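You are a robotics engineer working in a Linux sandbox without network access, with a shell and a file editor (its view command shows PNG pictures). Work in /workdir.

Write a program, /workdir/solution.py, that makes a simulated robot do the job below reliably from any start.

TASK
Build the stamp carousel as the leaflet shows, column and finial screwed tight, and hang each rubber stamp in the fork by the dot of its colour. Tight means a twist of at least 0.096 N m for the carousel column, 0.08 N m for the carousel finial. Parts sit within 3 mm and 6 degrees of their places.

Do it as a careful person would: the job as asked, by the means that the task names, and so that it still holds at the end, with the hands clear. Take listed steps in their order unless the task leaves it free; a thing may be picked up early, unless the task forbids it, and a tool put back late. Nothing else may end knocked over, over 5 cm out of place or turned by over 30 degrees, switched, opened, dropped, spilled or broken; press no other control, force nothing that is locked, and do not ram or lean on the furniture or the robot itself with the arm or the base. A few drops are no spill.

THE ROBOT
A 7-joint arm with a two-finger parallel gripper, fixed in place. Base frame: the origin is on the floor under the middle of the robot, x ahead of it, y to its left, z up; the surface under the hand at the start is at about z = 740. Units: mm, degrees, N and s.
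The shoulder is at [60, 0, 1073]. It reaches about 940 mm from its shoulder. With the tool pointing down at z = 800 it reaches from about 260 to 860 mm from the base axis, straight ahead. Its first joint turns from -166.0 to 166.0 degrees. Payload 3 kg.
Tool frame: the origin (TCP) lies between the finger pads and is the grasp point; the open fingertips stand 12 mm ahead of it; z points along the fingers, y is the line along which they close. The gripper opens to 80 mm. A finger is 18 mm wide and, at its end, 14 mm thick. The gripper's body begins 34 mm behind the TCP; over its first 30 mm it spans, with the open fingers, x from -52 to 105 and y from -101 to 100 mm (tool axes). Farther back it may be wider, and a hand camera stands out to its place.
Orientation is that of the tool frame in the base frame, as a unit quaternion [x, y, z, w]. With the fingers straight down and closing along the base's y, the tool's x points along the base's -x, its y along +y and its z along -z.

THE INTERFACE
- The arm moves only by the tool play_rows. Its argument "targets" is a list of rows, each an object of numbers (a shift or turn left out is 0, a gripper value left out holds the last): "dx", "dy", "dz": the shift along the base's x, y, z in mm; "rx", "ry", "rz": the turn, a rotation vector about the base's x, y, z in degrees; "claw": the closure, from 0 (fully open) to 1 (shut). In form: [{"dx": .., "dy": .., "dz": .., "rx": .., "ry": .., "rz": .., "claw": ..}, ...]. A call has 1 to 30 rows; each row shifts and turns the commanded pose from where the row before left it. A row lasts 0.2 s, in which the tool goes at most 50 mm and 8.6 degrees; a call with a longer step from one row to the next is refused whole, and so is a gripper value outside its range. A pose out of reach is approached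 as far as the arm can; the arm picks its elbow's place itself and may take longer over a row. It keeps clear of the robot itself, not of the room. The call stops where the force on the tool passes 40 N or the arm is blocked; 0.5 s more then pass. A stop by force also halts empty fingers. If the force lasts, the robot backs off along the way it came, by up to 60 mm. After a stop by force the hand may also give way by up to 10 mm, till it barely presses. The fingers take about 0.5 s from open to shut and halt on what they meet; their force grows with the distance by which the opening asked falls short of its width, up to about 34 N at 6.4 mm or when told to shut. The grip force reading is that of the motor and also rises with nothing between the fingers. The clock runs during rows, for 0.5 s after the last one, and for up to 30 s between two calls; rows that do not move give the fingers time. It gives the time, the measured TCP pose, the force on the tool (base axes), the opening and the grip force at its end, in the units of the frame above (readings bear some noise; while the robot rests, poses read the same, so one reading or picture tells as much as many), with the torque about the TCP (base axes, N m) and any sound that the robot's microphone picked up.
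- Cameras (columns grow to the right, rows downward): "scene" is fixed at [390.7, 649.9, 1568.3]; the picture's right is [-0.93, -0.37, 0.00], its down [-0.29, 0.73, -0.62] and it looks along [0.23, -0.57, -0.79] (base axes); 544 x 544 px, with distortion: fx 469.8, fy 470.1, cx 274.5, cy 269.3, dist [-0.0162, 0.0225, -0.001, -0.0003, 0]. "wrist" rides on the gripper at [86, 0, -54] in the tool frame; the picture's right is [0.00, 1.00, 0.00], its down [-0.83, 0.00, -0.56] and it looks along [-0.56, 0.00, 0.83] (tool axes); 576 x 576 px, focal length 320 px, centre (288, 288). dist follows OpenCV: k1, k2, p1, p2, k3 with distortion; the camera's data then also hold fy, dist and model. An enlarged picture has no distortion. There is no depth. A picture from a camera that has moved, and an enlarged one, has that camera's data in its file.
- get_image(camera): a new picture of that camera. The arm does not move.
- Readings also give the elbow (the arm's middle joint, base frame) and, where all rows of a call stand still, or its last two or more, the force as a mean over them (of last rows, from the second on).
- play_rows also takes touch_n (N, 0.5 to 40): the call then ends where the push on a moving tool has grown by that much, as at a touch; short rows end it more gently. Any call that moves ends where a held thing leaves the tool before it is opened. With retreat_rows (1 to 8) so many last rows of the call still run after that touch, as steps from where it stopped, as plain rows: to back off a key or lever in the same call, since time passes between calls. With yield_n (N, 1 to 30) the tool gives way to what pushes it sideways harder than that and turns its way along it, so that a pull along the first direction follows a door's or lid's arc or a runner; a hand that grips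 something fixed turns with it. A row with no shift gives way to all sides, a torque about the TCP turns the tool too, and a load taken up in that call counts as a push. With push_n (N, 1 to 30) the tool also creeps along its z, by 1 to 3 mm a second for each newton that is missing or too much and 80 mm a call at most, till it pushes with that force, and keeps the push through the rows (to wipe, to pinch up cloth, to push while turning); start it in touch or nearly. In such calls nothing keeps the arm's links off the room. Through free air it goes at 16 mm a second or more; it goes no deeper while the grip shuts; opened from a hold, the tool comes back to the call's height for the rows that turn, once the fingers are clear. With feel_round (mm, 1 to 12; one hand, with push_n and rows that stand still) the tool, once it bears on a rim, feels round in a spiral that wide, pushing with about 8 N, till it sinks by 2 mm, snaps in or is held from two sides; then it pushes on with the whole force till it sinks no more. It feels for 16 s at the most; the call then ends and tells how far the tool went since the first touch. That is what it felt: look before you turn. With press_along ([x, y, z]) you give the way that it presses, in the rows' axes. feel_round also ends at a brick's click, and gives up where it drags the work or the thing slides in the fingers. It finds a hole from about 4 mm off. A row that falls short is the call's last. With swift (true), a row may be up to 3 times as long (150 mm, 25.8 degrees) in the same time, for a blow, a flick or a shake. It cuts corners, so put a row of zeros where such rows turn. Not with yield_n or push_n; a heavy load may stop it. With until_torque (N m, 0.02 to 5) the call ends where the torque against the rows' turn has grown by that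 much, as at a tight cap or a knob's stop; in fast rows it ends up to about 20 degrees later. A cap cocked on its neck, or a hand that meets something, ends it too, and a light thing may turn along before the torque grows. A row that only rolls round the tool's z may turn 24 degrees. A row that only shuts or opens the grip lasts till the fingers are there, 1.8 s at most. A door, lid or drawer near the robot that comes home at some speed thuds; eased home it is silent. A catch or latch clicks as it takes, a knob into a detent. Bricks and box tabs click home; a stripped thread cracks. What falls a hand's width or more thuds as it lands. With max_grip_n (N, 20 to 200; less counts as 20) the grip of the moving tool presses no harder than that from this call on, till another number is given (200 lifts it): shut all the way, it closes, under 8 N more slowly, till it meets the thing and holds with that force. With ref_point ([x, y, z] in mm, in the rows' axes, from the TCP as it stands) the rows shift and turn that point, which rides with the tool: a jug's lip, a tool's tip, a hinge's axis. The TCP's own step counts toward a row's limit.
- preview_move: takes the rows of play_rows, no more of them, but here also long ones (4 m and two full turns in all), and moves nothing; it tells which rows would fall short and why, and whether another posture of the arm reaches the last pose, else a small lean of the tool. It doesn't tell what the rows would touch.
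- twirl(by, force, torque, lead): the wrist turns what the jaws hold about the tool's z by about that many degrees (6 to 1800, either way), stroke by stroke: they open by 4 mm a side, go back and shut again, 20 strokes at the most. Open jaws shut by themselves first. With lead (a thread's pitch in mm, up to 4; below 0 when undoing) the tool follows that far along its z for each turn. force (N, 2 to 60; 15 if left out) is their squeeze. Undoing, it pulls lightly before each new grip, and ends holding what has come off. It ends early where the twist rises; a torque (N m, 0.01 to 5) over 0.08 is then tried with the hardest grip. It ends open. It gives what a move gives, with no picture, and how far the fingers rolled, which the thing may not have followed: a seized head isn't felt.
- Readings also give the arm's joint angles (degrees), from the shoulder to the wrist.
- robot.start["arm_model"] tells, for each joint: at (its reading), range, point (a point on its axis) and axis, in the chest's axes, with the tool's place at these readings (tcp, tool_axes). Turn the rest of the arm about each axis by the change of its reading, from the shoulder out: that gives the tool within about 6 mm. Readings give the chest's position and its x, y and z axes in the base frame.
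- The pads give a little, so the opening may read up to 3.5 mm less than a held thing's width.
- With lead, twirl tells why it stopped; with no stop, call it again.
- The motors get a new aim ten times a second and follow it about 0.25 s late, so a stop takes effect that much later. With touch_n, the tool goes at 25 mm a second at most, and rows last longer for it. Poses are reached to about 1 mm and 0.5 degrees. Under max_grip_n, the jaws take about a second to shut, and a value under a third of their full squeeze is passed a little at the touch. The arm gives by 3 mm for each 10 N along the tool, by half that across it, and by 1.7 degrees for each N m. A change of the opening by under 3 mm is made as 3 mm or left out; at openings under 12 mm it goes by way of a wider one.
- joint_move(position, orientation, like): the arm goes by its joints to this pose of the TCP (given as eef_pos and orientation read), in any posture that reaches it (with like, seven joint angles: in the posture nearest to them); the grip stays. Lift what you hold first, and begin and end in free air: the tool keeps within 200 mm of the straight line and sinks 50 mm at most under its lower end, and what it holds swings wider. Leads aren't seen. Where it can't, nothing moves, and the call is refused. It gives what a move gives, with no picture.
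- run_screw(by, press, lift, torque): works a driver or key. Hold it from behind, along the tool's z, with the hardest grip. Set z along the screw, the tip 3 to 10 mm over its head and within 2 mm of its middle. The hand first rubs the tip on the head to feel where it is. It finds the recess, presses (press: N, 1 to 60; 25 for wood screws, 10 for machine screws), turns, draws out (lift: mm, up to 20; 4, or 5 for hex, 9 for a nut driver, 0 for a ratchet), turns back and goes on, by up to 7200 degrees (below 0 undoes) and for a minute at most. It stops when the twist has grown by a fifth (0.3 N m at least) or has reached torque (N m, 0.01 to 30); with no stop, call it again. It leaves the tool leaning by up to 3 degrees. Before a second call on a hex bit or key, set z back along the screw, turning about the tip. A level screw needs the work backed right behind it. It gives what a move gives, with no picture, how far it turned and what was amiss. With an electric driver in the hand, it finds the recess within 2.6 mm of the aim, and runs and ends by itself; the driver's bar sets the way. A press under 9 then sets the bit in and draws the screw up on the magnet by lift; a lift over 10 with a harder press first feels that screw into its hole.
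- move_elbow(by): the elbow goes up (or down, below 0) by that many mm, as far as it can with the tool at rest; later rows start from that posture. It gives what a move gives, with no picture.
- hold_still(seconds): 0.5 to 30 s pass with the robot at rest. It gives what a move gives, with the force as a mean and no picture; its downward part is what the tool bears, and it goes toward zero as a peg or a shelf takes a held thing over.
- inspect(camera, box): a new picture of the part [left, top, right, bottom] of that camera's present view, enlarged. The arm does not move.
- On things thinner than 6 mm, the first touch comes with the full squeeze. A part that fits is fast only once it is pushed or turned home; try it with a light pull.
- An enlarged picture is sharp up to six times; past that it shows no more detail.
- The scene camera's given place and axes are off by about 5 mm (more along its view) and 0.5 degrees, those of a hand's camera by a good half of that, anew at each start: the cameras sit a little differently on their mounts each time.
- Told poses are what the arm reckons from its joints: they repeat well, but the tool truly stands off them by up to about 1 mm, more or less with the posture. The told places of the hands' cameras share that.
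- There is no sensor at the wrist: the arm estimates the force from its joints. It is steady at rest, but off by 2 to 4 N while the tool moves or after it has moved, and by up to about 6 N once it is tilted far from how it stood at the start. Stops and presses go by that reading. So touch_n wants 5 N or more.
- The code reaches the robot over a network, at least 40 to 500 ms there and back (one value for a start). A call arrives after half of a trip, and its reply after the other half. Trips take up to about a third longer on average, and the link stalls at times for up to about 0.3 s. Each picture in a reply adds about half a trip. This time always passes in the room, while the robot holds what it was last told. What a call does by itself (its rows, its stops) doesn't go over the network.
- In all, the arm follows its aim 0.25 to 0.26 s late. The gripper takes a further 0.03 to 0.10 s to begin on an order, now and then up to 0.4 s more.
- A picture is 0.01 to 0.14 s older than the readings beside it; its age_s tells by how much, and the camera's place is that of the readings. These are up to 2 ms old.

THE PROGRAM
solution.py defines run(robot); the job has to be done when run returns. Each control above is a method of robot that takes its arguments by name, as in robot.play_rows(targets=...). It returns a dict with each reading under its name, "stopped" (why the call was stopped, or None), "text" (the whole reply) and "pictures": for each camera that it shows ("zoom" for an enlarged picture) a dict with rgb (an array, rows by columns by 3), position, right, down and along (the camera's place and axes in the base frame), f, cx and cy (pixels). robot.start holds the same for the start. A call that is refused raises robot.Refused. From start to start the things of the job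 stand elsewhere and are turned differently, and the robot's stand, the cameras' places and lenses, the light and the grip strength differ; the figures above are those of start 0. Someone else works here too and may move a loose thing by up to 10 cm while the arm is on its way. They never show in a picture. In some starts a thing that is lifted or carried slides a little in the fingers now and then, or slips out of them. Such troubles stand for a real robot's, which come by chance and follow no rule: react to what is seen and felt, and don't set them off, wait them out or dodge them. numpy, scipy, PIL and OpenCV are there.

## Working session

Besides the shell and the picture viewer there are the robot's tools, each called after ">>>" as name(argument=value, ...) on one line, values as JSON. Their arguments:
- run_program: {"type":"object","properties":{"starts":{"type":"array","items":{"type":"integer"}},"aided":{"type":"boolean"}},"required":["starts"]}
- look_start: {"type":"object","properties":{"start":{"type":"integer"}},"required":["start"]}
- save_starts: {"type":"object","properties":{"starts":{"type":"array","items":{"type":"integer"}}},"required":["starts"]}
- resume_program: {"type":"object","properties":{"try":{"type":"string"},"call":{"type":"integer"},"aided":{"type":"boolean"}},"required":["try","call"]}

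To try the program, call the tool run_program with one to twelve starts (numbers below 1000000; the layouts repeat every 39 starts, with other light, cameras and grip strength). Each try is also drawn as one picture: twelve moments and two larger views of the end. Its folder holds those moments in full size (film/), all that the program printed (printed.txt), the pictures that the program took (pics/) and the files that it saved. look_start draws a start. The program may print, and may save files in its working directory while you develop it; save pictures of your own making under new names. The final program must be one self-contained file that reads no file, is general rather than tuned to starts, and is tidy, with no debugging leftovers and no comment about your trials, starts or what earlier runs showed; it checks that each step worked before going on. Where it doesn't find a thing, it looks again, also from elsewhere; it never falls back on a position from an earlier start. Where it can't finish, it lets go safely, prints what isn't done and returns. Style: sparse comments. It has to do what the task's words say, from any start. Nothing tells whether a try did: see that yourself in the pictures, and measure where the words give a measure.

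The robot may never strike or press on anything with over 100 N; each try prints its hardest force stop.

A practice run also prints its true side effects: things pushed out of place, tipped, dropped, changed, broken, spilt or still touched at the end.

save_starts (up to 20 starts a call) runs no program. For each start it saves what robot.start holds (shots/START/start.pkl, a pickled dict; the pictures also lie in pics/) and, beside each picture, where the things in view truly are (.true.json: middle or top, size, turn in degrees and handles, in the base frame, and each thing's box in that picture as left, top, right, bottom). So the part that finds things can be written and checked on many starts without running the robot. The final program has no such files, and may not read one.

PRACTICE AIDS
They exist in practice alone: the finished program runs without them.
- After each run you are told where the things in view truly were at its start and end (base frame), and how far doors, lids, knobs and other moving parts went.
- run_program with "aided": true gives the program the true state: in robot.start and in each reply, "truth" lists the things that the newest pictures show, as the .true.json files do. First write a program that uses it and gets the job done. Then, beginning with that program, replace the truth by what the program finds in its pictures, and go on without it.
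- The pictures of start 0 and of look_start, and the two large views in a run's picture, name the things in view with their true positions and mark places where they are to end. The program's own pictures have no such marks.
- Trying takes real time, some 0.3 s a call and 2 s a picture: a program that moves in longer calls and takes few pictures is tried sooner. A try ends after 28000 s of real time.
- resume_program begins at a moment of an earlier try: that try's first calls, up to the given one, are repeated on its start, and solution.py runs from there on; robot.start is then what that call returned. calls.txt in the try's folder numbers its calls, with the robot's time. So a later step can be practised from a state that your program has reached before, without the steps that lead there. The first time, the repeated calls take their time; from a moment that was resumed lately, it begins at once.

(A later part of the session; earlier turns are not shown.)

```bash
cd /workdir; cat src/a_base.py src/b_arm.py
```

```text
"""Builds the stamp carousel and hangs the stamps. Units: mm, degrees, N."""
import copy
import itertools

import cv2
import numpy as np
from scipy.ndimage import gaussian_filter1d
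from scipy.optimize import linear_sum_assignment
from scipy.spatial.transform import Rotation

X, Y, Z = np.eye(3)
DOWN = np.diag([-1.0, 1.0, -1.0])


def turn(axis, degrees=1.0):
    return cv2.Rodrigues(np.radians(np.asarray(axis, float) * degrees))[0]


def rotvec(R):
    return np.degrees(Rotation.from_matrix(R).as_rotvec())


def norm(v):
    return float(np.linalg.norm(v))


def unit(v):
    return np.asarray(v, float) / max(norm(v), 1e-9)


def flat(v):
    return np.array([v[0], v[1], 0.0])


def heading(degrees):
    return np.array([np.cos(np.radians(degrees)), np.sin(np.radians(degrees)), 0.0])


def bearing(v):
    return float(np.degrees(np.arctan2(v[1], v[0])))


def wrap(degrees):
    return (degrees + 180.0) % 360.0 - 180.0


def swing(a, b):
    """The shortest rotation that takes direction a to direction b."""
    axis = np.cross(a, b)
    return turn(unit(axis), np.degrees(np.arctan2(norm(axis), a @ b)))


def tool(facing, lean=0.0):
    """Fingers down, camera looking along `facing`, fingertips swung that way by `lean`."""
    return turn(Z, facing) @ turn(Y, -lean) @ DOWN


def lathe(profile, at=(0, 0), sides=36):
    angles = np.linspace(0, 2 * np.pi, sides, endpoint=False)
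    return np.vstack([np.c_[at[0] + r * np.cos(angles), at[1] + r * np.sin(angles), np.full(sides, z)]
                      for r, z in profile])


def cuboid(xs, ys, zs):
    return np.array(list(itertools.product(xs, ys, zs)), float)


def ring(radius, height, count=8, phase=0.0):
    return [radius * heading(phase + 360 * i / count) + height * Z for i in range(count)]


# The hand, in the tool frame. Finger shapes are for the +y finger of shut jaws.
LENS = np.array([86.0, 0.0, -53.6])
LENS_AXES = turn(Y, -34.22) @ np.array([Y, -X, Z]).T
FINGER_SHAPES = [cuboid((-9.5, 9.5), (0, 14.5), (-7, 12.5)),
                 np.vstack([cuboid((-10, 10), (7, 15), (-6,)), cuboid((-12, 12), (8, 26), (-24, -36))])]
PALM_FACE = cuboid((-18, 18), (-100, 100), (-60, -34))
FINGER_BALLS = np.array([(x, y, z, 4.0) for x in (-5, 5) for y, z in
                         ((4, 8), (10, 8), (4, -2), (10, -2), (14, -11), (18, -18), (21, -25), (21, -32))])
HAND_BALLS = np.array([(0, y, z, r) for y in range(-84, 85, 14) for z, r in ((-53, 20), (-76, 24), (-100, 24))]
                      + [(-43, y, z, 11) for y in (-9, 9) for z in (-54, -65, -76)]
                      + [(95, 0, -66, 22), (72, 0, -76, 10), (56, 0, -83, 10), (40, 0, -90, 10)]
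                      + [(0, 0, z, 48) for z in (-135, -165, -200, -235)]
                      + [(*v, 26) for v in ring(66, -130)], float)

# Log brightness, log red over blue and log greenness, each less that of the table top.
PAINTS = {"white": (0.65, 0.23, 0.02), "black": (-0.7, 0.31, -0.04), "yellow": (0.15, 1.55, 0.52),
          "orange": (-0.15, 1.52, 0.04), "red": (-0.3, 1.32, -0.47), "brown": (-0.45, 0.7, -0.05),
          "pink": (0.35, 0.5, -0.37), "purple": (-0.2, -0.03, -0.58), "blue": (-0.15, -0.72, -0.16),
          "green": (-0.28, 0.19, 0.6)}
TONES = dict(PAINTS, beech=(-0.05, 0.8, 0.04), walnut=(-0.42, 0.7, -0.11), brass=(0.0, 0.95, 0.15),
             iron=(-0.5, 0.28, -0.01), steel=(0.05, 0.26, 0.01), paper=(0.6, 0.36, 0.05))
GREY = np.array([0.25, 0.0])

STUD_TOP, BOSS_TOP = 42.0, 28.0
COLUMN_LENGTH, FLANGE_TOP, SPINDLE_TOP = 150.6, 100.0, 139.6
PLATE, HUB_TOP, COLLAR_HEIGHT = 3.6, 29.5, 8.5
DOT_RADIUS, SEAT_RADIUS, RIM_RADIUS = 58.0, 82.0, 104.0
KNOB_BASE = 46.2
CLEAR_HEIGHT = 85.0  # over the tops of standing stamps
LIFT = 9.0  # of a knob over the wheel, to pass the bumps of its fork

# Convex pieces as (stuff, corners); later ones are drawn over earlier ones.
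SHAPES = {
    "foot": [("iron", lathe([(65.7, 1.8), (65.7, 5.7), (63.7, 8.6)], sides=72)),
             ("steel", lathe([(4, BOSS_TOP), (4, 39), (2.8, STUD_TOP)]))],
    "column": [("walnut", lathe([(15.9, 0), (15.9, 5), (11.35, 10)])),
               ("walnut", lathe([(11.35, 10), (11.35, 87.6)])),
               ("walnut", lathe([(11.35, 87.6), (17.85, 95.8), (17.85, FLANGE_TOP)])),
               ("steel", lathe([(4.9, FLANGE_TOP), (4.9, 138.3), (4.3, SPINDLE_TOP)])),
               ("steel", lathe([(2.8, SPINDLE_TOP), (2.8, 149.3), (1.5, COLUMN_LENGTH)]))],
    "wheel": [("dot", lathe([(9.47, PLATE)], at)) for at in ring(DOT_RADIUS, 0, 10)]
             + [("steel", lathe([(14, PLATE), (14, 27.4), (13, HUB_TOP)])), ("hole", lathe([(5.28, HUB_TOP)]))],
    "collar": [("brass", lathe([(11.9, 7.6), (11.6, 8.3)])), ("hole", lathe([(5.34, 7.7)]))],
    "finial": [("walnut", lathe([(10.5, 0), (12.35, 1.6), (12.45, 15.4), (10.4, 21.9), (4.9, 28), (1, 29.9)]))],
    "stamp": [("beech", cuboid((-18.8, 18.8), (-8.8, 8.8), (2.5, 15.1))),
              ("paint", lathe([(6.45, 15.1), (4.47, 18.1)])), ("paint", lathe([(4.47, 18), (4.47, 46)])),
              ("paint", lathe([(9, 44.5), (11.95, 49.2), (11.97, 63.3), (9, 69.4), (0.5, 71.3)]))],
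    "leaflet": [("paper", np.array([(x, y, z) for x, z in ((0, 2), (150, 266)) for y in (-212, 212)], float))],
}
SHAPES["knob"] = SHAPES["stamp"][-1:]
# Cylinders (radius, bottom, top) that enclose each kind of part.
SOLIDS = {
    "foot": [(66, 0, 10), (42, 0, 16), (21, 0, BOSS_TOP), (4, 0, STUD_TOP)],
    "column": [(16, 0, 9), (11.5, 0, 90), (18, 90, FLANGE_TOP), (5, 0, COLUMN_LENGTH)],
    "wheel": [(RIM_RADIUS, 0, 6), (14, 0, HUB_TOP)],
    "collar": [(12, 0, COLLAR_HEIGHT)],
    "finial": [(12.5, 0, 30)],
    "stamp": [(21, 0, 15), (6, 0, 45), (12, 45, 72)],
}
# Ways of resting on the table: attitude, height of the origin, period of the yaw.
RESTS = {
    "foot": [(np.eye(3), 0, 0)],
    "column": [(turn(Y, 88.3), 14.5, 360), (np.eye(3), 0, 0)],
    "wheel": [(np.eye(3), 0, 36)],
    "collar": [(np.eye(3), 0, 0)],
    "finial": [(np.eye(3), 0, 0), (turn(Y, 90), 12.4, 360)],
    "stamp": [(np.eye(3), 0, 180), (turn(Y, 86) @ turn(Z, 90), 8.7, 360), (turn(Y, 98), 19, 360)],
    "leaflet": [(np.eye(3), 0, 360)],
}
# Where each kind is gripped: height of the pads' middle, and the diameter there.
GRIPS = {"column": (120, 9.8), "wheel": (20, 28), "collar": (4, 24), "finial": (9, 25), "stamp": (59, 24)}
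# Points where a part's colour should show (weight over 0) or should not (under 0).
MARKS = {
    "foot": [("iron", v, 1) for v in ring(50, 11) + ring(30, 16, 4)] + [("table", v, 1) for v in ring(82, 0, 12)],
    "column": [("walnut", z * Z, 1) for z in (8, 25, 42, 59, 76, 93)] + [("steel", z * Z, 0.5) for z in (112, 130)]
              + [("walnut", v, -0.5) for v in cuboid((0,), (-26, 26), (20, 50, 80))]
              + [("walnut", z * Z, -0.5) for z in (-18, 125)],
    "wheel": [("dot", v, 1) for v in ring(DOT_RADIUS, PLATE, 10)]
             + [("dot", v, -0.5) for v in ring(DOT_RADIUS, PLATE, 10, 18) + ring(86, PLATE, 10, 18)],
    "collar": [("brass", v, 1) for v in ring(8.5, 8)] + [("brass", v, -1) for v in ring(19, 8)],
    "finial": [("walnut", v, 1) for v in ring(5, 15, 4)] + [("walnut", v, -0.5) for v in ring(23, 15)],
    "stamp": [("paint", v, 1) for v in ring(5, 58, 4)] + [("paint", v, -0.5) for v in ring(25, 58)]
             + [("beech", v, 0.7) for v in cuboid((-13, 13), (0,), (12,))],
    "leaflet": [("paper", np.array([0.57 * z, y, z]), 1) for z in (10, 45) for y in (-196, -150, -25, 25, 150, 196)]
               + [("paper", np.array([-18.0, y, 0]), -1) for y in (-196, -100, 0, 100, 196)]
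               + [("paper", np.array([0.57 * z, y, z]), -1) for z in (10, 45) for y in (-230, 230)],
}


class Trouble(Exception):
    """A step did not go as planned and may be tried again."""


class Part:
    def __init__(self, kind, colour=None):
        self.kind, self.colour = kind, colour
        self.name = f"{colour} {kind}" if colour else kind
        self.p, self.R = None, np.eye(3)
        self.fitted = False
        self.label_known = False  # once it is, a stamp's label is on its +y side

    def at(self, p, R=None):
        other = copy.copy(self)
        other.p, other.R = np.array(p, float), self.R if R is None else R
        return other

    def world(self, local):
        return self.p + np.asarray(local, float) @ self.R.T

    @property
    def upright(self):
        return self.R[2, 2] > 0.96

    @property
    def middle(self):
        return self.world(Z * max(points[:, 2].max() for _, points in SHAPES[self.kind]) / 2)

    def pieces(self):
        return [(self.colour if stuff == "paint" else stuff, self.world(points)) for stuff, points in SHAPES[self.kind]]

    def distance(self, points):
        x, y, z = ((points - self.p) @ self.R).T
        if self.kind == "leaflet":
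            return np.max([0.492 * z - 0.871 * x - 4, abs(y) - 218, z - 270, x - 200], axis=0)
        gaps = [np.stack([np.hypot(x, y) - r, np.maximum(low - z, z - high)]) for r, low, high in SOLIDS[self.kind]]
        return np.min([np.linalg.norm(np.maximum(g, 0), axis=0) + np.minimum(g.max(0), 0) for g in gaps], axis=0)

    def hull_points(self):
        return self.world(np.vstack([lathe([(r, z)], sides=int(6 + r / 3)) for r, low, high in SOLIDS[self.kind]
                                     for z in np.linspace(low, high, 2 + int((high - low) / 20))]))


class Arm:
    """Kinematics of the arm, from the model that the robot gives at the start."""

    def __init__(self, start):
        model = start["arm_model"]
        axes = np.array(start["chest axes"], float).T
        origin = np.array(start["chest position"], float)
        self.zero = np.array(model["at"], float)
        self.low, self.high = np.array(model["range"], float).T + [[6], [-6]]
        self.low[3] = 30.0  # the elbow is straight just short of this
        self.points = np.array(model["point"], float) @ axes.T + origin
        self.axes = np.array([unit(axes @ a) for a in model["axis"]])
        self.tcp = axes @ model["tcp"] + origin
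        self.frame = Rotation.from_matrix(axes @ np.array(model["tool_axes"], float).T).as_matrix()
        self.base = flat(self.points[0])

    def forward(self, q):
        R, t, points, axes = np.eye(3), np.zeros(3), [], []
        for point, axis, angle in zip(self.points, self.axes, q - self.zero):
            points.append(R @ point + t)
            axes.append(R @ axis)
            R = R @ turn(axis, angle)
            t = points[-1] - R @ point
        return R @ self.tcp + t, R @ self.frame, np.array(points), np.array(axes)

    def solve(self, p, R, q, relax=0):
        """Joint angles near q for a tool pose, or None. For `relax` steps the elbow is drawn upright."""
        q = np.array(q, float)
        for i in range(40):
            tcp, frame, points, axes = self.forward(q)
            error = np.r_[(p - tcp) / 300, cv2.Rodrigues(R @ frame.T)[0].ravel()]
            if norm(error) < 1.5e-3 and i >= relax:
                return q
            J = np.vstack([np.cross(axes, tcp - points).T / 300, axes.T])
            error *= min(1, 0.4 / max(norm(error), 1e-9))
            pull = np.zeros(7)
            pull[2] = -0.8 * np.radians(q[2]) * (i < relax)
            for _ in range(2):
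                inverse = J.T @ np.linalg.inv(J @ J.T + 1e-3 * np.eye(6))
                step = np.degrees(inverse @ (error - J @ pull) + pull)
                stuck = (q + step < self.low) | (q + step > self.high)
                if not stuck.any():
                    break
                J[:, stuck] = 0
            q = np.clip(q + step * min(1, 25 / max(abs(step).max(), 1e-9)), self.low, self.high)
        return None

    def posture(self, p, R):
        """An elbow-up posture for a tool pose, or None."""
        if norm(p - 207 * R[:, 2] - self.points[0]) > 812:
            return None
        azimuth, middle = bearing(p - self.base), (self.low[6] + self.high[6]) / 2
        roll = middle + wrap(azimuth - bearing(R[:, 1]) + 90 - middle)
        q = self.solve(p, R, [azimuth, 15, 0, 115, 0, 50, roll], relax=8)
        return q if q is not None and abs(q[2]) < 60 and q[3] > 37 and abs(q[4]) < 125 else None

    def strain(self, q):
        """How awkward a posture is: small in the middle of the joints' ranges."""
        edges = np.minimum(q - self.low, self.high - q)
        return np.maximum(30 - edges, 0).sum() / 3 + abs(q[4]) / 15 + max(25 - q[5], 0) / 3

    def balls(self, q):
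        """Balls (x, y, z, radius) that enclose the forearm and the wrist."""
        _, _, points, axes = self.forward(q)
        elbow, wrist = points[3], points[5]
        spine = [(*(wrist + share * (elbow - wrist)), 66) for share in np.linspace(0, 1, 7)]
        cheeks = [(*(wrist + share * (elbow - wrist) + side * axes[5]), 52) for side in (-70, 70) for share in (0, 0.2)]
        return np.array(spine + cheeks + [(*(wrist + points[6]) / 2, 62)])


class Hand:
    """The robot's controls, in absolute poses."""

    def __init__(self, robot):
        self.robot, self.arm, self.camera = robot, Arm(robot.start), Camera()
        self.note(robot.start)

    def note(self, reply, aim=None):
        self.reply, self.stopped = reply, reply["stopped"]
        self.p, self.R = np.array(reply["eef_pos"], float), Rotation.from_quat(reply["orientation"]).as_matrix()
        self.q, self.width = np.array(reply["joint angles"], float), reply["width"]
        self.force = np.array(reply["wrist_force"], float)
        miss = np.inf if aim is None or self.stopped else norm(aim[0] - self.p)
        self.aim = aim if miss < 2.5 else (self.p, self.R)
        return miss < 14

    def call(self, control, aim=None, **arguments):
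        try:
            return self.note(getattr(self.robot, control)(**arguments), aim)
        except self.robot.Refused as refusal:
            raise Trouble(f"{control} was refused: {refusal}") from None

    def follow(self, poses, **options):
        for first in range(0, len(poses), 30):
            rows, (p, R) = [], self.aim
            for next_p, next_R in poses[first:first + 30]:
                change = np.r_[next_p - p, rotvec(next_R @ R.T)]
                rows.append(dict(zip(("dx", "dy", "dz", "rx", "ry", "rz"), change.tolist())))
                p, R = next_p, next_R
            if not self.call("play_rows", (p, R), targets=rows, **options):
                return False
        return True

    def line(self, p, R=None, speed=120, **options):
        start_p, start_R = self.aim
        spin = rotvec((start_R if R is None else R) @ start_R.T)
        count = 1 + int(max(norm(p - start_p) / (0.2 * speed), norm(spin) / 7))
        steps = [0.4] + [1] * (count - 1) + [0.6, 0.25] if speed > 30 else [1] * count
        shares = np.cumsum(steps) / sum(steps)
        return self.follow([(start_p + s * (p - start_p), turn(s * spin) @ start_R) for s in shares], **options)

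    def shift(self, by, speed=120, **options):
        return self.line(self.aim[0] + by, None, speed, **options)

    def orbit(self, centre, angle, rate=20, sink=0.0, **options):
        """Turns the tool about the upright line through `centre`."""
        start_p, start_R = self.aim
        steps = [0.25, 0.6] + [1] * (1 + int(abs(angle) / (0.2 * rate))) + [0.7, 0.4, 0.2, 0.1]
        shares = np.cumsum(steps) / sum(steps)
        return self.follow([(centre + turn(Z, s * angle) @ (start_p - centre) - s * sink * Z,
                             turn(Z, s * angle) @ start_R) for s in shares], **options)

    def joints(self, p, R, q):
        """Goes straight through joint space: in one move or, if that is refused, row by row."""
        try:
            return self.call("joint_move", (p, R), position=p.tolist(),
                             orientation=Rotation.from_matrix(R).as_quat().tolist(), like=q.tolist())
        except Trouble:
            path = np.linspace(self.q, q, 3 + int(abs(q - self.q) @ [2, 2, 2, 2, 1, 1, 1] / 5))
            return self.follow([self.arm.forward(step)[:2] for step in path[1:-1]] + [(p, R)])

    def jaws(self, width):
        self.call("play_rows", self.aim, targets=[{"claw": float(np.clip(1 - width / 80, 0, 1))}])

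    def rest(self, seconds=0.5):
        self.call("hold_still", self.aim, seconds=seconds)

    def picture(self):
        return View(self.robot.get_image(camera="wrist")["pictures"]["wrist"], self.camera, self.width)

    def close_up(self, points, margin=10):
        """An enlarged picture that takes in the given points."""
        local = ((points - self.p) @ self.R - LENS) @ LENS_AXES
        depth = np.maximum(local[:, 2:], 30)
        uv, pad = 288 + 320 * local[:, :2] / depth, 320 * margin / depth
        low, high = np.clip((uv - pad).min(0), 0, 576), np.clip((uv + pad).max(0), 0, 576)
        half = int(np.clip((high - low).max() / 2, 56, 288))
        if half > 260:
            return self.picture()
        u, v = np.clip((low + high) / 2, half, 576 - half).astype(int).tolist()
        reply = self.robot.inspect(camera="wrist", box=[u - half, v - half, u + half, v + half])
        return View(reply["pictures"]["zoom"], self.camera, self.width)
```

```bash
cd /workdir; cat src/c_vision.py
```

```text
def sample(image, uv):
    points = np.asarray(uv, np.float32).reshape(-1, 2)
    count = len(points)
    points = np.vstack([points, np.zeros((512 - count % 512, 2), np.float32)]).reshape(-1, 512, 2)
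    values = cv2.remap(image, points, None, cv2.INTER_LINEAR, borderMode=cv2.BORDER_REPLICATE)
    return values.reshape(-1, *image.shape[2:])[:count].reshape(*uv.shape[:-1], *image.shape[2:])


def log_tones(rgb):
    r, g, b = np.moveaxis(np.log(rgb + 4), -1, 0)
    return np.stack([(r + g + b) / 3, r - b, g - (r + b) / 2], -1)


def mismatch(tones, stuff):
    """Squared distance of colours from a material's, with room for shade and sheen."""
    light, chroma = tones[..., 0], tones[..., 1:]
    if stuff == "table":
        return (np.maximum(abs(chroma[..., 0] + 0.06) - 0.15, 0) / 0.05) ** 2 + (chroma[..., 1] / 0.1) ** 2
    if stuff == "dot":
        return np.min([mismatch(tones, paint) for paint in PAINTS], axis=0)
    own = np.array(TONES[stuff][1:]) - GREY
    strength = np.clip((chroma - GREY) @ own / max(own @ own, 1e-6), 0.7, 1.3)
    off = ((chroma - GREY - strength[..., None] * own) ** 2).sum(-1) / (0.085 + 0.07 * norm(own)) ** 2
    return off + (np.maximum(abs(light - TONES[stuff][0]) - 0.25, 0) / 0.2) ** 2


def likeness(tones, stuff):
    return np.exp(-0.5 * mismatch(tones, stuff)).astype(np.float32)


class Camera:
    """What is learnt about a camera: how it truly sits on its mount, and how the table looks to it."""

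    def __init__(self):
        self.mount = np.zeros(6)
        self.table_tone = np.zeros(3)

    def balance(self, views):
        tones = np.vstack([log_tones(v.rgb[:v.size * 2 // 3:3, ::3]).reshape(-1, 3) for v in views])
        self.table_tone = np.median(tones[tones[:, 1] < np.percentile(tones[:, 1], 60)], axis=0)


class View:
    def __init__(self, picture, camera, width=None):
        self.rgb = np.asarray(picture["rgb"], np.float32)
        self.told = np.array(picture["position"], float)
        self.axes = Rotation.from_matrix(np.array([picture[k] for k in ("right", "down", "along")]).T).as_matrix()
        self.f, self.size = picture["f"], len(self.rgb)
        self.centre = np.array([picture["cx"], picture["cy"]]) - 0.5
        self.camera, self.width = camera, width
        self.hand_R = self.axes @ LENS_AXES.T
        self.hand_p = self.told - self.hand_R @ LENS
        r, g, b = np.moveaxis(self.rgb, -1, 0)
        self.signal = np.dstack([(r + g + b) / 3, 1.5 * (r - b), 1.5 * (g - (r + b) / 2)])
        self.grains = {}

    @property
    def eye(self):
        return self.told + self.axes @ self.camera.mount[:3]

    @property
    def R(self):
        return self.axes @ turn(self.camera.mount[3:])

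    def project(self, points):
        local = (points - self.eye) @ self.R
        return self.centre + self.f * local[..., :2] / np.maximum(local[..., 2:], 1.0)

    def scale(self, point):
        return self.f / max((point - self.eye) @ self.R[:, 2], 1.0)

    def holds(self, uv, margin=3):
        return ((uv >= margin) & (uv <= np.array(self.rgb.shape[1::-1]) - 1 - margin)).all(-1)

    def tones(self, uv=None):
        return log_tones(self.rgb if uv is None else sample(self.rgb, uv)) - self.camera.table_tone

    def hand(self):
        if self.width is None:
            return []
        pieces = [(shape + Y * self.width / 2) * [1, side, 1] for shape in FINGER_SHAPES for side in (-1, 1)]
        return [Hull(self, self.hand_p + piece @ self.hand_R.T) for piece in pieces + [PALM_FACE]]

    def open_area(self):
        area = np.ones(self.rgb.shape[:2], np.uint8)
        for hull in self.hand():
            cv2.fillConvexPoly(area, hull.corners.astype(np.int32), 0)
        return cv2.erode(area, np.ones((21, 21), np.uint8)).astype(np.float32)

    def grain(self, blur):
        """Edge direction (as a doubled angle) times edge strength, 0 to 1."""
        blur = round(2 * min(max(blur, 0.5), 6)) / 2
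        if blur not in self.grains:
            smooth = cv2.GaussianBlur(self.signal, (0, 0), blur)
            gx, gy = (cv2.Sobel(smooth, cv2.CV_32F, *d) * ((blur + 0.7) / 8) for d in ((1, 0), (0, 1)))
            xx, yy, xy = (gx * gx).sum(2), (gy * gy).sum(2), (gx * gy).sum(2)
            total = xx + yy + (0.03 * smooth[..., 0] + 1.5) ** 2
            self.grains[blur] = np.dstack([(xx - yy) / total, 2 * xy / total])
        return self.grains[blur]

    def edges(self, uv, normals, reach):
        """How far along its normal each point is from the nearest strong edge, and how sure that edge is."""
        step = max(0.5, reach / 14)
        count = int(reach / step) + 4
        steps = np.arange(-count, count + 1) * step
        across = np.array([-1, 0, 1])[:, None, None, None] * max(step, 0.8) * (normals[:, None, ::-1] * [1, -1])
        profile = sample(self.signal, uv[:, None] + steps[:, None] * normals[:, None] + across).mean(0)
        profile = gaussian_filter1d(profile, 1.2, axis=1, mode="nearest")
        slope = np.linalg.norm(profile[:, 2:] - profile[:, :-2], axis=2)
        peaks = (slope[:, 1:-1] >= slope[:, :-2]) & (slope[:, 1:-1] > slope[:, 2:])
        floor = 0.02 * profile[:, count, :1] + 1.5
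        merit = peaks * np.sqrt(np.maximum(slope[:, 1:-1] - floor, 0)) * np.exp(-(steps[2:-2] / reach) ** 2)
        best, rows = merit.argmax(1) + 1, np.arange(len(uv))
        left, middle, right = (slope[rows, best + k] for k in (-1, 0, 1))
        shift = np.clip(0.5 * (right - left) / np.maximum(2 * middle - left - right, 1e-6), -0.5, 0.5)
        sure = np.clip(middle / floor[:, 0] - 1, 0, 1) * (merit.max(1) > 0)
        return steps[best + 1] + shift * step, sure


class Hull:
    def __init__(self, view, points):
        uv = view.project(points)
        self.first = cv2.convexHull(uv.astype(np.float32), returnPoints=False).ravel()
        self.second = np.roll(self.first, -1)
        self.corners = uv[self.first]
        sides = uv[self.second] - self.corners
        self.lengths = np.maximum(np.linalg.norm(sides, axis=1), 1e-9)
        self.normals = sides[:, ::-1] * [1, -1] / self.lengths[:, None]
        self.offsets = (self.normals * self.corners).sum(1)

    def outside(self, uv):
        return (uv @ self.normals.T - self.offsets).max(-1)


def outline(view, part, others=()):
    """Points on the part's visible edges, their outward normals in the picture, and the stuff inside them."""
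    scale = view.scale(part.middle)
    spots, normals, stuffs = np.zeros((0, 3)), np.zeros((0, 2)), np.zeros(0, object)
    if scale > view.f / 40:
        return spots, normals, stuffs
    pieces = part.pieces()
    hulls = [Hull(view, points) for _, points in pieces]
    step = max(scale * (1.0 if len(pieces) < 5 else 2.0), 1.5, max(h.lengths.sum() for h in hulls) / 150)
    for i, (hull, (stuff, points)) in enumerate(zip(hulls, pieces)):
        ends = np.cumsum(hull.lengths)
        along = np.arange(step / 2, ends[-1], step)
        side = np.searchsorted(ends, along)
        share = ((ends[side] - along) / hull.lengths[side])[:, None]
        new = points[hull.first[side]] * share + points[hull.second[side]] * (1 - share)
        uv = view.project(new)
        keep = view.holds(uv)
        for j, other in enumerate(hulls):
            if j > i or (j < i and pieces[j][0] == stuff):
                keep &= other.outside(uv + hull.normals[side] * 0.15 * scale) > 0
        spots, normals = np.vstack([spots, new[keep]]), np.vstack([normals, hull.normals[side][keep]])
        stuffs = np.r_[stuffs, [stuff] * keep.sum()]
    uv = view.project(spots)
    keep = np.ones(len(uv), bool)
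    for hull in view.hand():
        keep &= hull.outside(uv) > 1 + 0.5 * scale
    sight = unit(part.middle - view.eye)
    for other in others:
        offset = other.middle - part.middle
        if offset @ sight < 0 and norm(np.cross(offset, sight)) < 130:
            for _, points in other.pieces():
                keep &= Hull(view, points).outside(uv) > 1
    return spots[keep], normals[keep], stuffs[keep]


def seek(part, views, span, step, turns=(np.eye(3),), plane=(X, Y), pivot=None, others=()):
    """Moves the part to the shift and turn at which its outline lies best on the pictures' edges."""
    ticks = np.arange(-round(span / step), round(span / step) + 1) * step
    shifts = np.array(list(itertools.product(ticks, ticks))) @ np.array(plane)
    pivot = part.middle if pivot is None else pivot
    best = (-1.0, part.p, part.R)
    for R in turns:
        trial = part.at(pivot + R @ (part.p - pivot), R @ part.R)
        total, count = np.zeros(len(shifts)), 10
        for view in views:
            spots, normals, _ = outline(view, trial, others)
            if len(spots):
                skip = 1 + len(spots) // 70
                (nx, ny), spots = normals[::skip].T, spots[::skip]
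                grain = sample(view.grain(0.6 * step * view.scale(pivot)), view.project(spots + shifts[:, None]))
                total += skip * (grain[..., 0] @ (nx * nx - ny * ny) + grain[..., 1] @ (2 * nx * ny))
                count += skip * len(spots)
        if total.max() / count > best[0]:
            best = (total.max() / count, trial.p + shifts[total.argmax()], trial.R)
    _, part.p, part.R = best


def adjust(sightings, slack, reaches, frame=np.eye(3), others=(), camera=None):
    """Fits the poses of (part, views) pairs to edges; with a camera, also its mount and the table's height."""
    spread = np.r_[np.tile(slack, len(sightings)), [4, 4, 5, 0.4, 0.4, 0.4, 1.0] if camera else np.zeros(7)] + 1e-4
    moved = np.zeros(len(spread))
    if camera:
        moved[-7:-1] = camera.mount
    for reach in reaches:
        H, b = np.diag(spread ** -2.0), -moved / spread ** 2
        for i, (part, views) in enumerate(sightings):
            slots = np.r_[6 * i:6 * i + 6, -7:0]
            for view in views:
                spots, normals, _ = outline(view, part, others)
                if len(spots) < 5:
                    continue
                uv, scale = view.project(spots), view.scale(part.middle)
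                window = max(reach, 1.5 / scale)
                gaps, sure = view.edges(uv, normals, window * scale)
                gaps = gaps / scale
                g = np.stack([((view.project(spots + 0.01 * e) - uv) * normals).sum(1) for e in np.eye(3)], 1)
                g /= 0.01 * scale
                J = np.c_[g @ frame, np.radians(np.cross(spots - part.middle, g)) @ frame,
                          -g @ view.axes, -np.radians(np.cross(spots - view.eye, g)) @ view.axes, g[:, 2]]
                weights = sure / (1 + (gaps / (0.35 * window)) ** 2) ** 2 / (0.3 ** 2 + (0.6 / scale) ** 2)
                H[np.ix_(slots, slots)] += J.T @ (J * weights[:, None])
                b[slots] += J.T @ (weights * gaps)
        change = np.linalg.solve(H, b)
        moved += change
        for (part, _), own in zip(sightings, change[:-7].reshape(-1, 6)):
            R, middle = turn(frame @ own[3:]), part.middle
            part.p, part.R = middle + R @ (part.p - middle) + frame @ own[:3] + change[-1] * Z, R @ part.R
        if camera:
            camera.mount = camera.mount + change[-7:-1]
    return moved[-1]


def agreement(part, views, others=()):
    """The share of the outline that lies on edges, and how well the colours just inside it match."""
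    hits, colours = [np.zeros(8)], [np.zeros(3)]
    for view in views:
        spots, normals, stuffs = outline(view, part, others)
        if len(spots) < 5:
            continue
        uv, scale = view.project(spots), view.scale(part.middle)
        near = max(0.5 * scale, 0.9)
        gaps, sure = view.edges(uv, normals, 2 * near)
        hits.append((abs(gaps) < near) * np.minimum(2 * sure, 1))
        tones = view.tones(uv - normals * max(3 * scale, 2))
        for stuff in set(stuffs) - {"hole", "steel"}:
            colours.append(likeness(tones[stuffs == stuff], stuff))
    return np.concatenate(hits).mean(), np.concatenate(colours).mean()


def settle(part, views, span, yaws=(0,), others=()):
    """Finds a part that rests within `span` of where it is thought to be."""
    step = max(span / 6, 0.8)
    seek(part, views, span, step, [turn(Z, yaw) for yaw in yaws], others=others)
    tip = 0 if part.upright else 1.5
    adjust([(part, views)], [5, 5, tip / 2, tip, tip, 10], [2 * step, 1.5, 1, 0.7, 0.6], others=others)
    return agreement(part, views, others)


def read_label(stamp, view):
    """Turns the stamp's frame so that its label is on the +y side, if the picture shows a long side."""
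    sight = unit(view.eye - stamp.world(9 * Z)) @ stamp.R
    face = view.project(stamp.world(cuboid(np.linspace(-11, 11, 12), (8.8 * np.sign(sight[1]),), (7.5, 9, 10.5))))
    wood = view.project(stamp.world(cuboid((-16, -13, 13, 16), np.sign(sight[1]) * np.array([3, 6]), (15.1,))))
    if abs(sight[1]) < 0.25 or not view.holds(face).all():
        return
    light, warmth, _ = view.tones(face).T
    paleness = np.median(view.tones(wood)[:, 1]) - np.median(warmth)
    pattern = np.percentile(light, 90) - np.percentile(light, 10)
    print("   label", stamp.name, round(paleness + pattern, 2), sight)  #D
    if (paleness + pattern > 0.42) != (sight[1] > 0):
        stamp.R = stamp.R @ turn(Z, 180)
    stamp.label_known = True


class Dots:
    """The colours of the wheel's dots, in the order of the wheel's frame."""

    def __init__(self, wheel, views):
        self.tones, _ = self.read(wheel, views)
        costs = np.array([np.sqrt(mismatch(self.tones, paint)) for paint in PAINTS])
        self.angles = dict(zip(PAINTS, 36.0 * linear_sum_assignment(costs)[1]))
        print("   dots", sorted(self.angles, key=self.angles.get))  #D

    @staticmethod
    def read(wheel, views, others=()):
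        spots = wheel.world([[dot + v for v in ring(5, 0, 6)] for dot in ring(DOT_RADIUS, PLATE, 10)])
        samples = [[] for _ in spots]
        for view in views:
            uv = view.project(spots)
            seen = view.holds(uv)
            for hull in view.hand() + [Hull(view, points) for other in others for _, points in other.pieces()]:
                seen &= hull.outside(uv) > 2
            for tones, mask, kept in zip(view.tones(uv), seen, samples):
                kept.extend(tones[mask])
        seen = np.array([len(kept) > 2 for kept in samples])
        return np.array([np.median(kept, axis=0) if kept else np.zeros(3) for kept in samples]), seen

    def align(self, wheel, views, others=()):
        """Turns the wheel's frame by whole forks till the colours are in their places."""
        tones, seen = self.read(wheel, views, others)
        if seen.sum() >= 4:
            costs = [np.linalg.norm((tones - np.roll(self.tones, k, 0))[seen] * [0.5, 1, 1], axis=1).mean()
                     for k in range(10)]
            if min(costs) < 0.7 * costs[0]:
                wheel.R = wheel.R @ turn(Z, 36 * np.argmin(costs))
                print("   realigned", np.round(costs, 2))  #D


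class Chart:
    """Several views laid over each other on a grid across the table, at any height."""
    CELL = 3.0

    def __init__(self, views, table, low, high):
        self.views, self.table = views, table
        self.low = np.array(low[:2], float)
        xs, ys = (np.arange(low[i], high[i], self.CELL) for i in (0, 1))
        self.grid = np.dstack(np.meshgrid(xs, ys) + (np.zeros((len(ys), len(xs))),))
        self.tones = [view.tones() for view in views]
        self.areas = [view.open_area() for view in views]
        self.maps, self.lookups, self.layers = {}, {}, {}

    def layer(self, stuff, height=0.0):
        height = 4 * round(height / 4)
        if stuff not in self.maps:
            self.maps[stuff] = [likeness(t, stuff) * area for t, area in zip(self.tones, self.areas)]
        if height not in self.lookups:
            uvs = [v.project(self.grid + (self.table + height) * Z).astype(np.float32) for v in self.views]
            self.lookups[height] = uvs, sum(cv2.remap(a, uv, None, cv2.INTER_LINEAR) for a, uv in zip(self.areas, uvs))
        if (stuff, height) not in self.layers:
            uvs, seen = self.lookups[height]
            total = sum(cv2.remap(m, uv, None, cv2.INTER_LINEAR) for m, uv in zip(self.maps[stuff], uvs))
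            self.layers[stuff, height] = total / (seen + 0.3)
        return self.layers[stuff, height]

    def top(self):
        """Corners of the table top, as far as it is seen."""
        mask = cv2.morphologyEx((self.layer("table") > 0.45).astype(np.uint8), cv2.MORPH_OPEN, np.ones((5, 5)))
        contours = cv2.findContours(mask, cv2.RETR_EXTERNAL, cv2.CHAIN_APPROX_SIMPLE)[0]
        if not contours:
            raise Trouble("the table top is not in view")
        return (cv2.convexHull(max(contours, key=cv2.contourArea))[:, 0] * self.CELL + self.low).astype(np.float32)

    def guesses(self, part, rest, count=4):
        attitude, lift, period = rest
        marks = MARKS[part.kind]
        yaws = np.arange(0, period, {36: 6, 180: 45, 360: 10}[period]) if period else [0]
        height, width = self.grid.shape[:2]
        best, best_yaw = np.full((height, width), -9, np.float32), np.zeros((height, width), np.float32)
        for yaw in yaws:
            score = np.zeros((height, width), np.float32)
            for stuff, spot, weight in marks:
                spot = turn(Z, yaw) @ attitude @ spot + lift * Z
                layer = self.layer(part.colour if stuff == "paint" else stuff, max(spot[2], 0))
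                dx, dy = np.round(spot[:2] / self.CELL).astype(int)
                if abs(dx) < width and abs(dy) < height:
                    score[max(-dy, 0):height - max(dy, 0), max(-dx, 0):width - max(dx, 0)] += (
                        weight * layer[max(dy, 0):height - max(-dy, 0), max(dx, 0):width - max(-dx, 0)])
            best_yaw[score > best] = yaw
            best = np.maximum(best, score)
        best /= sum(weight for _, _, weight in marks if weight > 0)
        found = []
        while len(found) < count and best.max() > max([0.08] + [0.5 * score for score, _ in found]):
            row, col = np.unravel_index(best.argmax(), best.shape)
            p = self.grid[row, col] + (self.table + lift) * Z
            found.append((best[row, col], part.at(p, turn(Z, best_yaw[row, col]) @ attitude)))
            cv2.circle(best, (int(col), int(row)), 7, -9, -1)
        return found

    def find(self, part, others, top, lenient=False):
        """The best-supported resting pose of the part that is on the table and not taken by another."""
        best = (0.0, None)
        for rest in RESTS[part.kind]:
            yaws = {0: (0,), 36: (-4, 0, 4), 180: range(-75, 91, 15), 360: (-8, -4, 0, 4, 8)}[rest[2]]
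            for score, guess in self.guesses(part, rest):
                if cv2.pointPolygonTest(top, tuple(guess.middle[:2]), False) < 0 or best[0] > score * 0.9:
                    continue
                edge, colour = settle(guess, self.views, 18 if part.kind == "leaflet" else 9, yaws, others)
                clash = any(other.distance(guess.middle[None])[0] < 4 for other in others if other.kind != "leaflet")
                if edge > (0.25 if lenient else 0.45) and colour > 0.25 and not clash and score * edge > best[0]:
                    best = (score * edge, guess)
        return best[1]
```

```bash
cd /workdir; cat src/d_cell.py
```

```text
class Cell:
    """The table, what stands on it, and safe ways of moving among it."""

    def __init__(self, robot):
        self.hand = Hand(robot)
        self.arm, self.camera = self.hand.arm, self.hand.camera
        self.table, self.top = 740.0, None
        self.leaflet, self.wheel, self.foot, self.column, self.finial, self.collar = (
            Part(kind) for kind in ("leaflet", "wheel", "foot", "column", "finial", "collar"))
        self.stamps = [Part("stamp", colour) for colour in PAINTS]
        self.parts = [self.leaflet, self.wheel, self.foot, self.column, *self.stamps, self.finial, self.collar]
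        self.held, self.grasp, self.dots = None, None, None

    def others(self, *but):
        names = {part.name for part in (*but, self.held) if part}
        return [part for part in self.parts if part.p is not None and part.name not in names]

    @property
    def assembly(self):
        return [self.foot] + [part for part in self.parts if part.fitted]

    # Clearances

    def gap(self, balls, obstacles, floor_bonus=0.0):
        least = (balls[:, 2] - balls[:, 3]).min() - self.table + floor_bonus
        for part in obstacles:
            size = {"leaflet": 330, "wheel": 110, "column": 80, "foot": 70}.get(part.kind, 45)
            near = balls[np.linalg.norm(balls[:, :3] - part.middle, axis=1) - balls[:, 3] - size < min(least, 40)]
            if len(near):
                least = min(least, (part.distance(near[:, :3]) - near[:, 3]).min())
        return least

    def room(self, p, R, width, obstacles, load=None, q=None):
        """The least gap between the obstacles and the hand, its load (in the tool frame) and the arm."""
        fingers = FINGER_BALLS + [0, width / 2, 0, 0]
        tips = np.vstack([fingers, fingers * [1, -1, 1, 1]] + ([] if load is None else [load]))
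        tips, body = (np.c_[p + balls[:, :3] @ R.T, balls[:, 3]] for balls in (tips, HAND_BALLS))
        if q is not None:
            body = np.vstack([body, self.arm.balls(q)])
        return min(self.gap(tips, obstacles, floor_bonus=15), self.gap(body, obstacles))

    def load(self, grasp=None):
        grasp = grasp or self.grasp
        return None if grasp is None else np.pad(grasp.hull_points(), ((0, 0), (0, 1)))

    def slide_room(self, p, R, by, width, obstacles, load=None):
        count = 2 + int(norm(by) / 18)
        return min(self.room(p + s * by, R, width, obstacles, load) for s in np.linspace(0, 1, count))

    def travel(self, p, R):
        """Goes up as far as needed, across by the joints, and down to the pose."""
        hand, obstacles, load = self.hand, self.others(), self.load()
        start_p, start_R = hand.aim
        goal_q = self.arm.posture(p, R)
        if goal_q is None:
            raise Trouble("the pose is out of reach")
        ends = [self.room(*pose, hand.width, obstacles, load, q) for pose, q in ((hand.aim, hand.q), ((p, R), goal_q))]
        if ends[1] < 1:
            raise Trouble("there is no room for the hand there")
        margin = min(20, min(ends) - 3)
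        heights = [0] + [h for h in self.table + np.arange(100, 480, 30) if h > min(start_p[2], p[2]) + 10]
        for height, back in itertools.product(heights, (0, 70)):
            ups = [max(height - end[2], 0) * Z for end in (start_p, p)]
            ups = [up - back * unit(flat(end - self.arm.base)) * (norm(up) > 0) for up, end in zip(ups, (start_p, p))]
            from_q = self.arm.solve(start_p + ups[0], start_R, hand.q) if norm(ups[0]) else hand.q
            to_q = self.arm.solve(p + ups[1], R, goal_q)
            if from_q is None or to_q is None:
                continue
            slides = (self.slide_room(*end, up, hand.width, obstacles, load) for end, up in zip((hand.aim, (p, R)), ups))
            legs = min(slides) >= min(margin, 4) and self.legs(from_q, to_q, obstacles, load, margin)
            if not legs:
                continue
            arrived = not norm(ups[0]) or hand.shift(ups[0])
            for q in legs[:-1]:
                arrived = arrived and hand.joints(*self.arm.forward(q)[:2], q)
            arrived = arrived and hand.joints(p + ups[1], R, to_q)
            self.check(arrived and (not norm(ups[1]) or hand.line(p, R)))
            return
        raise Trouble("no clear way leads to the pose")

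    def legs(self, from_q, to_q, obstacles, load, margin):
        """The postures to pass through on a straight way in joint space, or None if it is not clear."""
        path = np.linspace(from_q, to_q, 3 + int(abs(to_q - from_q).max() / 4))
        poses = [self.arm.forward(q)[:2] for q in path]
        tips = np.vstack([cuboid((0,), (-50, 50), (12,))] + ([] if load is None else [load[:, :3]]))
        if min((p + tips @ R.T)[:, 2].min() for p, R in poses) < self.table + CLEAR_HEIGHT:
            return None
        if any(self.room(*pose, self.hand.width, obstacles, load, q) < margin for pose, q in zip(poses, path)):
            return None
        spots = np.array([p for p, _ in poses])
        stray = np.linalg.norm(spots - np.linspace(spots[0], spots[-1], len(spots)), axis=1).max()
        sag = min(spots[0, 2], spots[-1, 2]) - spots[:, 2].min()
        return list(np.linspace(from_q, to_q, 2 + int(max(stray / 120, sag / 30)))[1:])

    def check(self, arrived=True):
        """Raises if the load is gone or a move was cut short."""
        if self.held and self.hand.width < 3:
            self.lose()
        if not arrived:
            raise Trouble(f"a move was cut short: {self.hand.stopped or 'it fell short'}")

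    def lose(self):
        lost, self.held, self.grasp = self.held, None, None
        lost.p, lost.label_known = None, False
        raise Trouble(f"the {lost.name} slipped out of the fingers")

    # Looking

    def survey(self, sideways=0.0):
        """Pictures of all of the table that lies within reach."""
        views = []
        azimuths = np.arange(-130, 131, 26) + sideways
        near = [(a, 440, 390, -8) for a in azimuths if self.on_table(self.arm.base + 620 * heading(a), 60)]
        far = [(a, 640, 335, -14) for a in azimuths + 13 if self.on_table(self.arm.base + 830 * heading(a), 60)]
        if near and abs(self.hand.q[0] - near[0][0]) > abs(self.hand.q[0] - near[-1][0]):
            near, far = near[::-1], far[::-1]
        for azimuth, radius, height, lean in near + far[::-1]:
            p = self.arm.base + radius * heading(azimuth) + (self.table + height) * Z
            if self.reach_any([(p, tool(azimuth, lean))]):
                views.append(self.hand.picture())
        return views

    def on_table(self, point, margin=0.0):
        return cv2.pointPolygonTest(self.top, (float(point[0]), float(point[1])), True) >= margin

    def chart(self, views):
        return Chart(views, self.table, self.top.min(0) - 30, self.top.max(0) + 30)

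    def first_look(self):
        pictures, scene = self.hand.robot.start["pictures"], Camera()
        views = [View(pictures["scene"], scene), View(pictures["wrist"], self.camera, self.hand.width)]
        for view in views:
            view.camera.balance([view])
        self.top = Chart(views, self.table, (-500, -1100), (1300, 1100)).top()
        for sideways in (0, 13, 6):
            views = self.survey(sideways)
            self.camera.balance(views)
            self.top = Chart(views, self.table, (-500, -1100), (1300, 1100)).top()
            found = self.chart(views).find(self.wheel, [], self.top, lenient=True)
            if found:
                break
        else:
            raise Trouble("the wheel is not to be seen")
        self.wheel.p, self.wheel.R = found.p, found.R
        self.calibrate(views, [8, 6, 4, 3, 2, 2, 1, 1])
        self.locate(self.parts, views)
        close = self.views_around(self.wheel)
        self.calibrate(views + close, [4, 3, 2, 1.5, 1, 0.7, 0.6, 0.6])
        for part in self.others(self.wheel):
            settle(part, views, 5, others=self.others(part, self.leaflet))
        self.dots = Dots(self.wheel, close + views)

    def calibrate(self, views, reaches):
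        """Finds from the wheel how the camera sits on the hand and how high the table is."""
        rise = adjust([(self.wheel, views)], [9, 9, 0, 0, 0, 9], reaches, camera=self.camera)
        self.table += rise
        for part in self.others(self.wheel):
            part.p = part.p + rise * Z

    def views_around(self, part):
        views, outward = [], bearing(part.p - self.arm.base)
        reach = norm(flat(part.p - self.arm.base))
        for side, height, lean in ((0, 300, 0), (-70, 210, 10), (0, 170, 28), (70, 210, 10), (150, 220, -25)):
            p = part.p + height * Z - 0.4 * height * heading(outward + side) * np.tan(np.radians(lean + 15))
            if self.reach_any((p - back * heading(outward), tool(outward + side, lean))
                              for back in max(reach - 780, 0) + np.array([0, 50, 100])):
                views.append(self.hand.close_up(part.world(ring(DOT_RADIUS + 10, 10))))
        return views

    def reach_any(self, poses):
        """Goes to the first of the poses that can be reached, and takes empty fingers out of the camera's way."""
        for p, R in poses:
            if self.arm.posture(p, R) is not None and self.room(p, R, 80, self.others()) > 25:
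                try:
                    self.travel(p, R)
                except Trouble:
                    continue
                if not self.held and self.hand.width < 75:
                    self.hand.jaws(80)
                return True
        return False

    def overlook(self, point, side=0.0, height=230.0):
        """A picture of the table round a point, or none."""
        outward = bearing(point - self.arm.base)
        poses = ((flat(point) + (self.table + up) * Z - back * heading(outward), tool(outward + side, lean))
                 for up in (height, height + 80) for back, lean in ((20, -8), (70, 0), (130, 0), (190, 10), (260, 20)))
        return [self.hand.picture()] if self.reach_any(poses) else []

    def locate(self, parts, views):
        chart = self.chart(views)
        for part in parts:
            part.p = None
        for part in parts:
            found = chart.find(part, self.others(), self.top)
            if found:
                part.p, part.R, part.label_known = found.p, found.R, False
                if part is self.wheel and self.dots:
                    self.dots.align(part, views)
            print("   locate", part.name, part.p, part.upright)  #D

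    def search(self, parts, near=None):
        """Looks for parts that are not where they were: near a point first, then all over the table."""
        for part in parts:
            part.p = None
        views = [] if near is None else [view for side in (-55, 0, 55) for view in self.overlook(near, side, 300)]
        for sideways in (None, 0, 13):
            if sideways is not None:
                views += self.survey(sideways)
            if views:
                self.locate([part for part in parts if part.p is None] + self.astray(views), views)
            if all(part.p is not None for part in parts):
                return

    def astray(self, views):
        """The loose parts that the pictures ought to show in their places, but do not."""
        astray = []
        for part in self.others(self.leaflet, *self.assembly):
            others = self.others(part, self.leaflet)
            showing = [view for view in views if view.holds(view.project(part.hull_points()), 15).all()
                       and len(outline(view, part, others)[0]) > 0.7 * len(outline(view, part)[0]) > 20]
            if showing:
                edge, colour = settle(part.at(part.p), showing, 4, others=others)
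                if edge < 0.4 or colour < 0.2:
                    astray.append(part)
                    print("   astray", part.name, edge, colour)  #D
        return astray

    def sight(self, part):
        """Makes sure of where a part and its neighbours are."""
        if part.p is None:
            self.search([part])
        else:
            astray = self.astray(self.overlook(part.p))
            if astray:
                self.search(astray, np.mean([other.p for other in astray], axis=0))
        if part.p is None:
            raise Trouble(f"the {part.name} is not to be seen")
```

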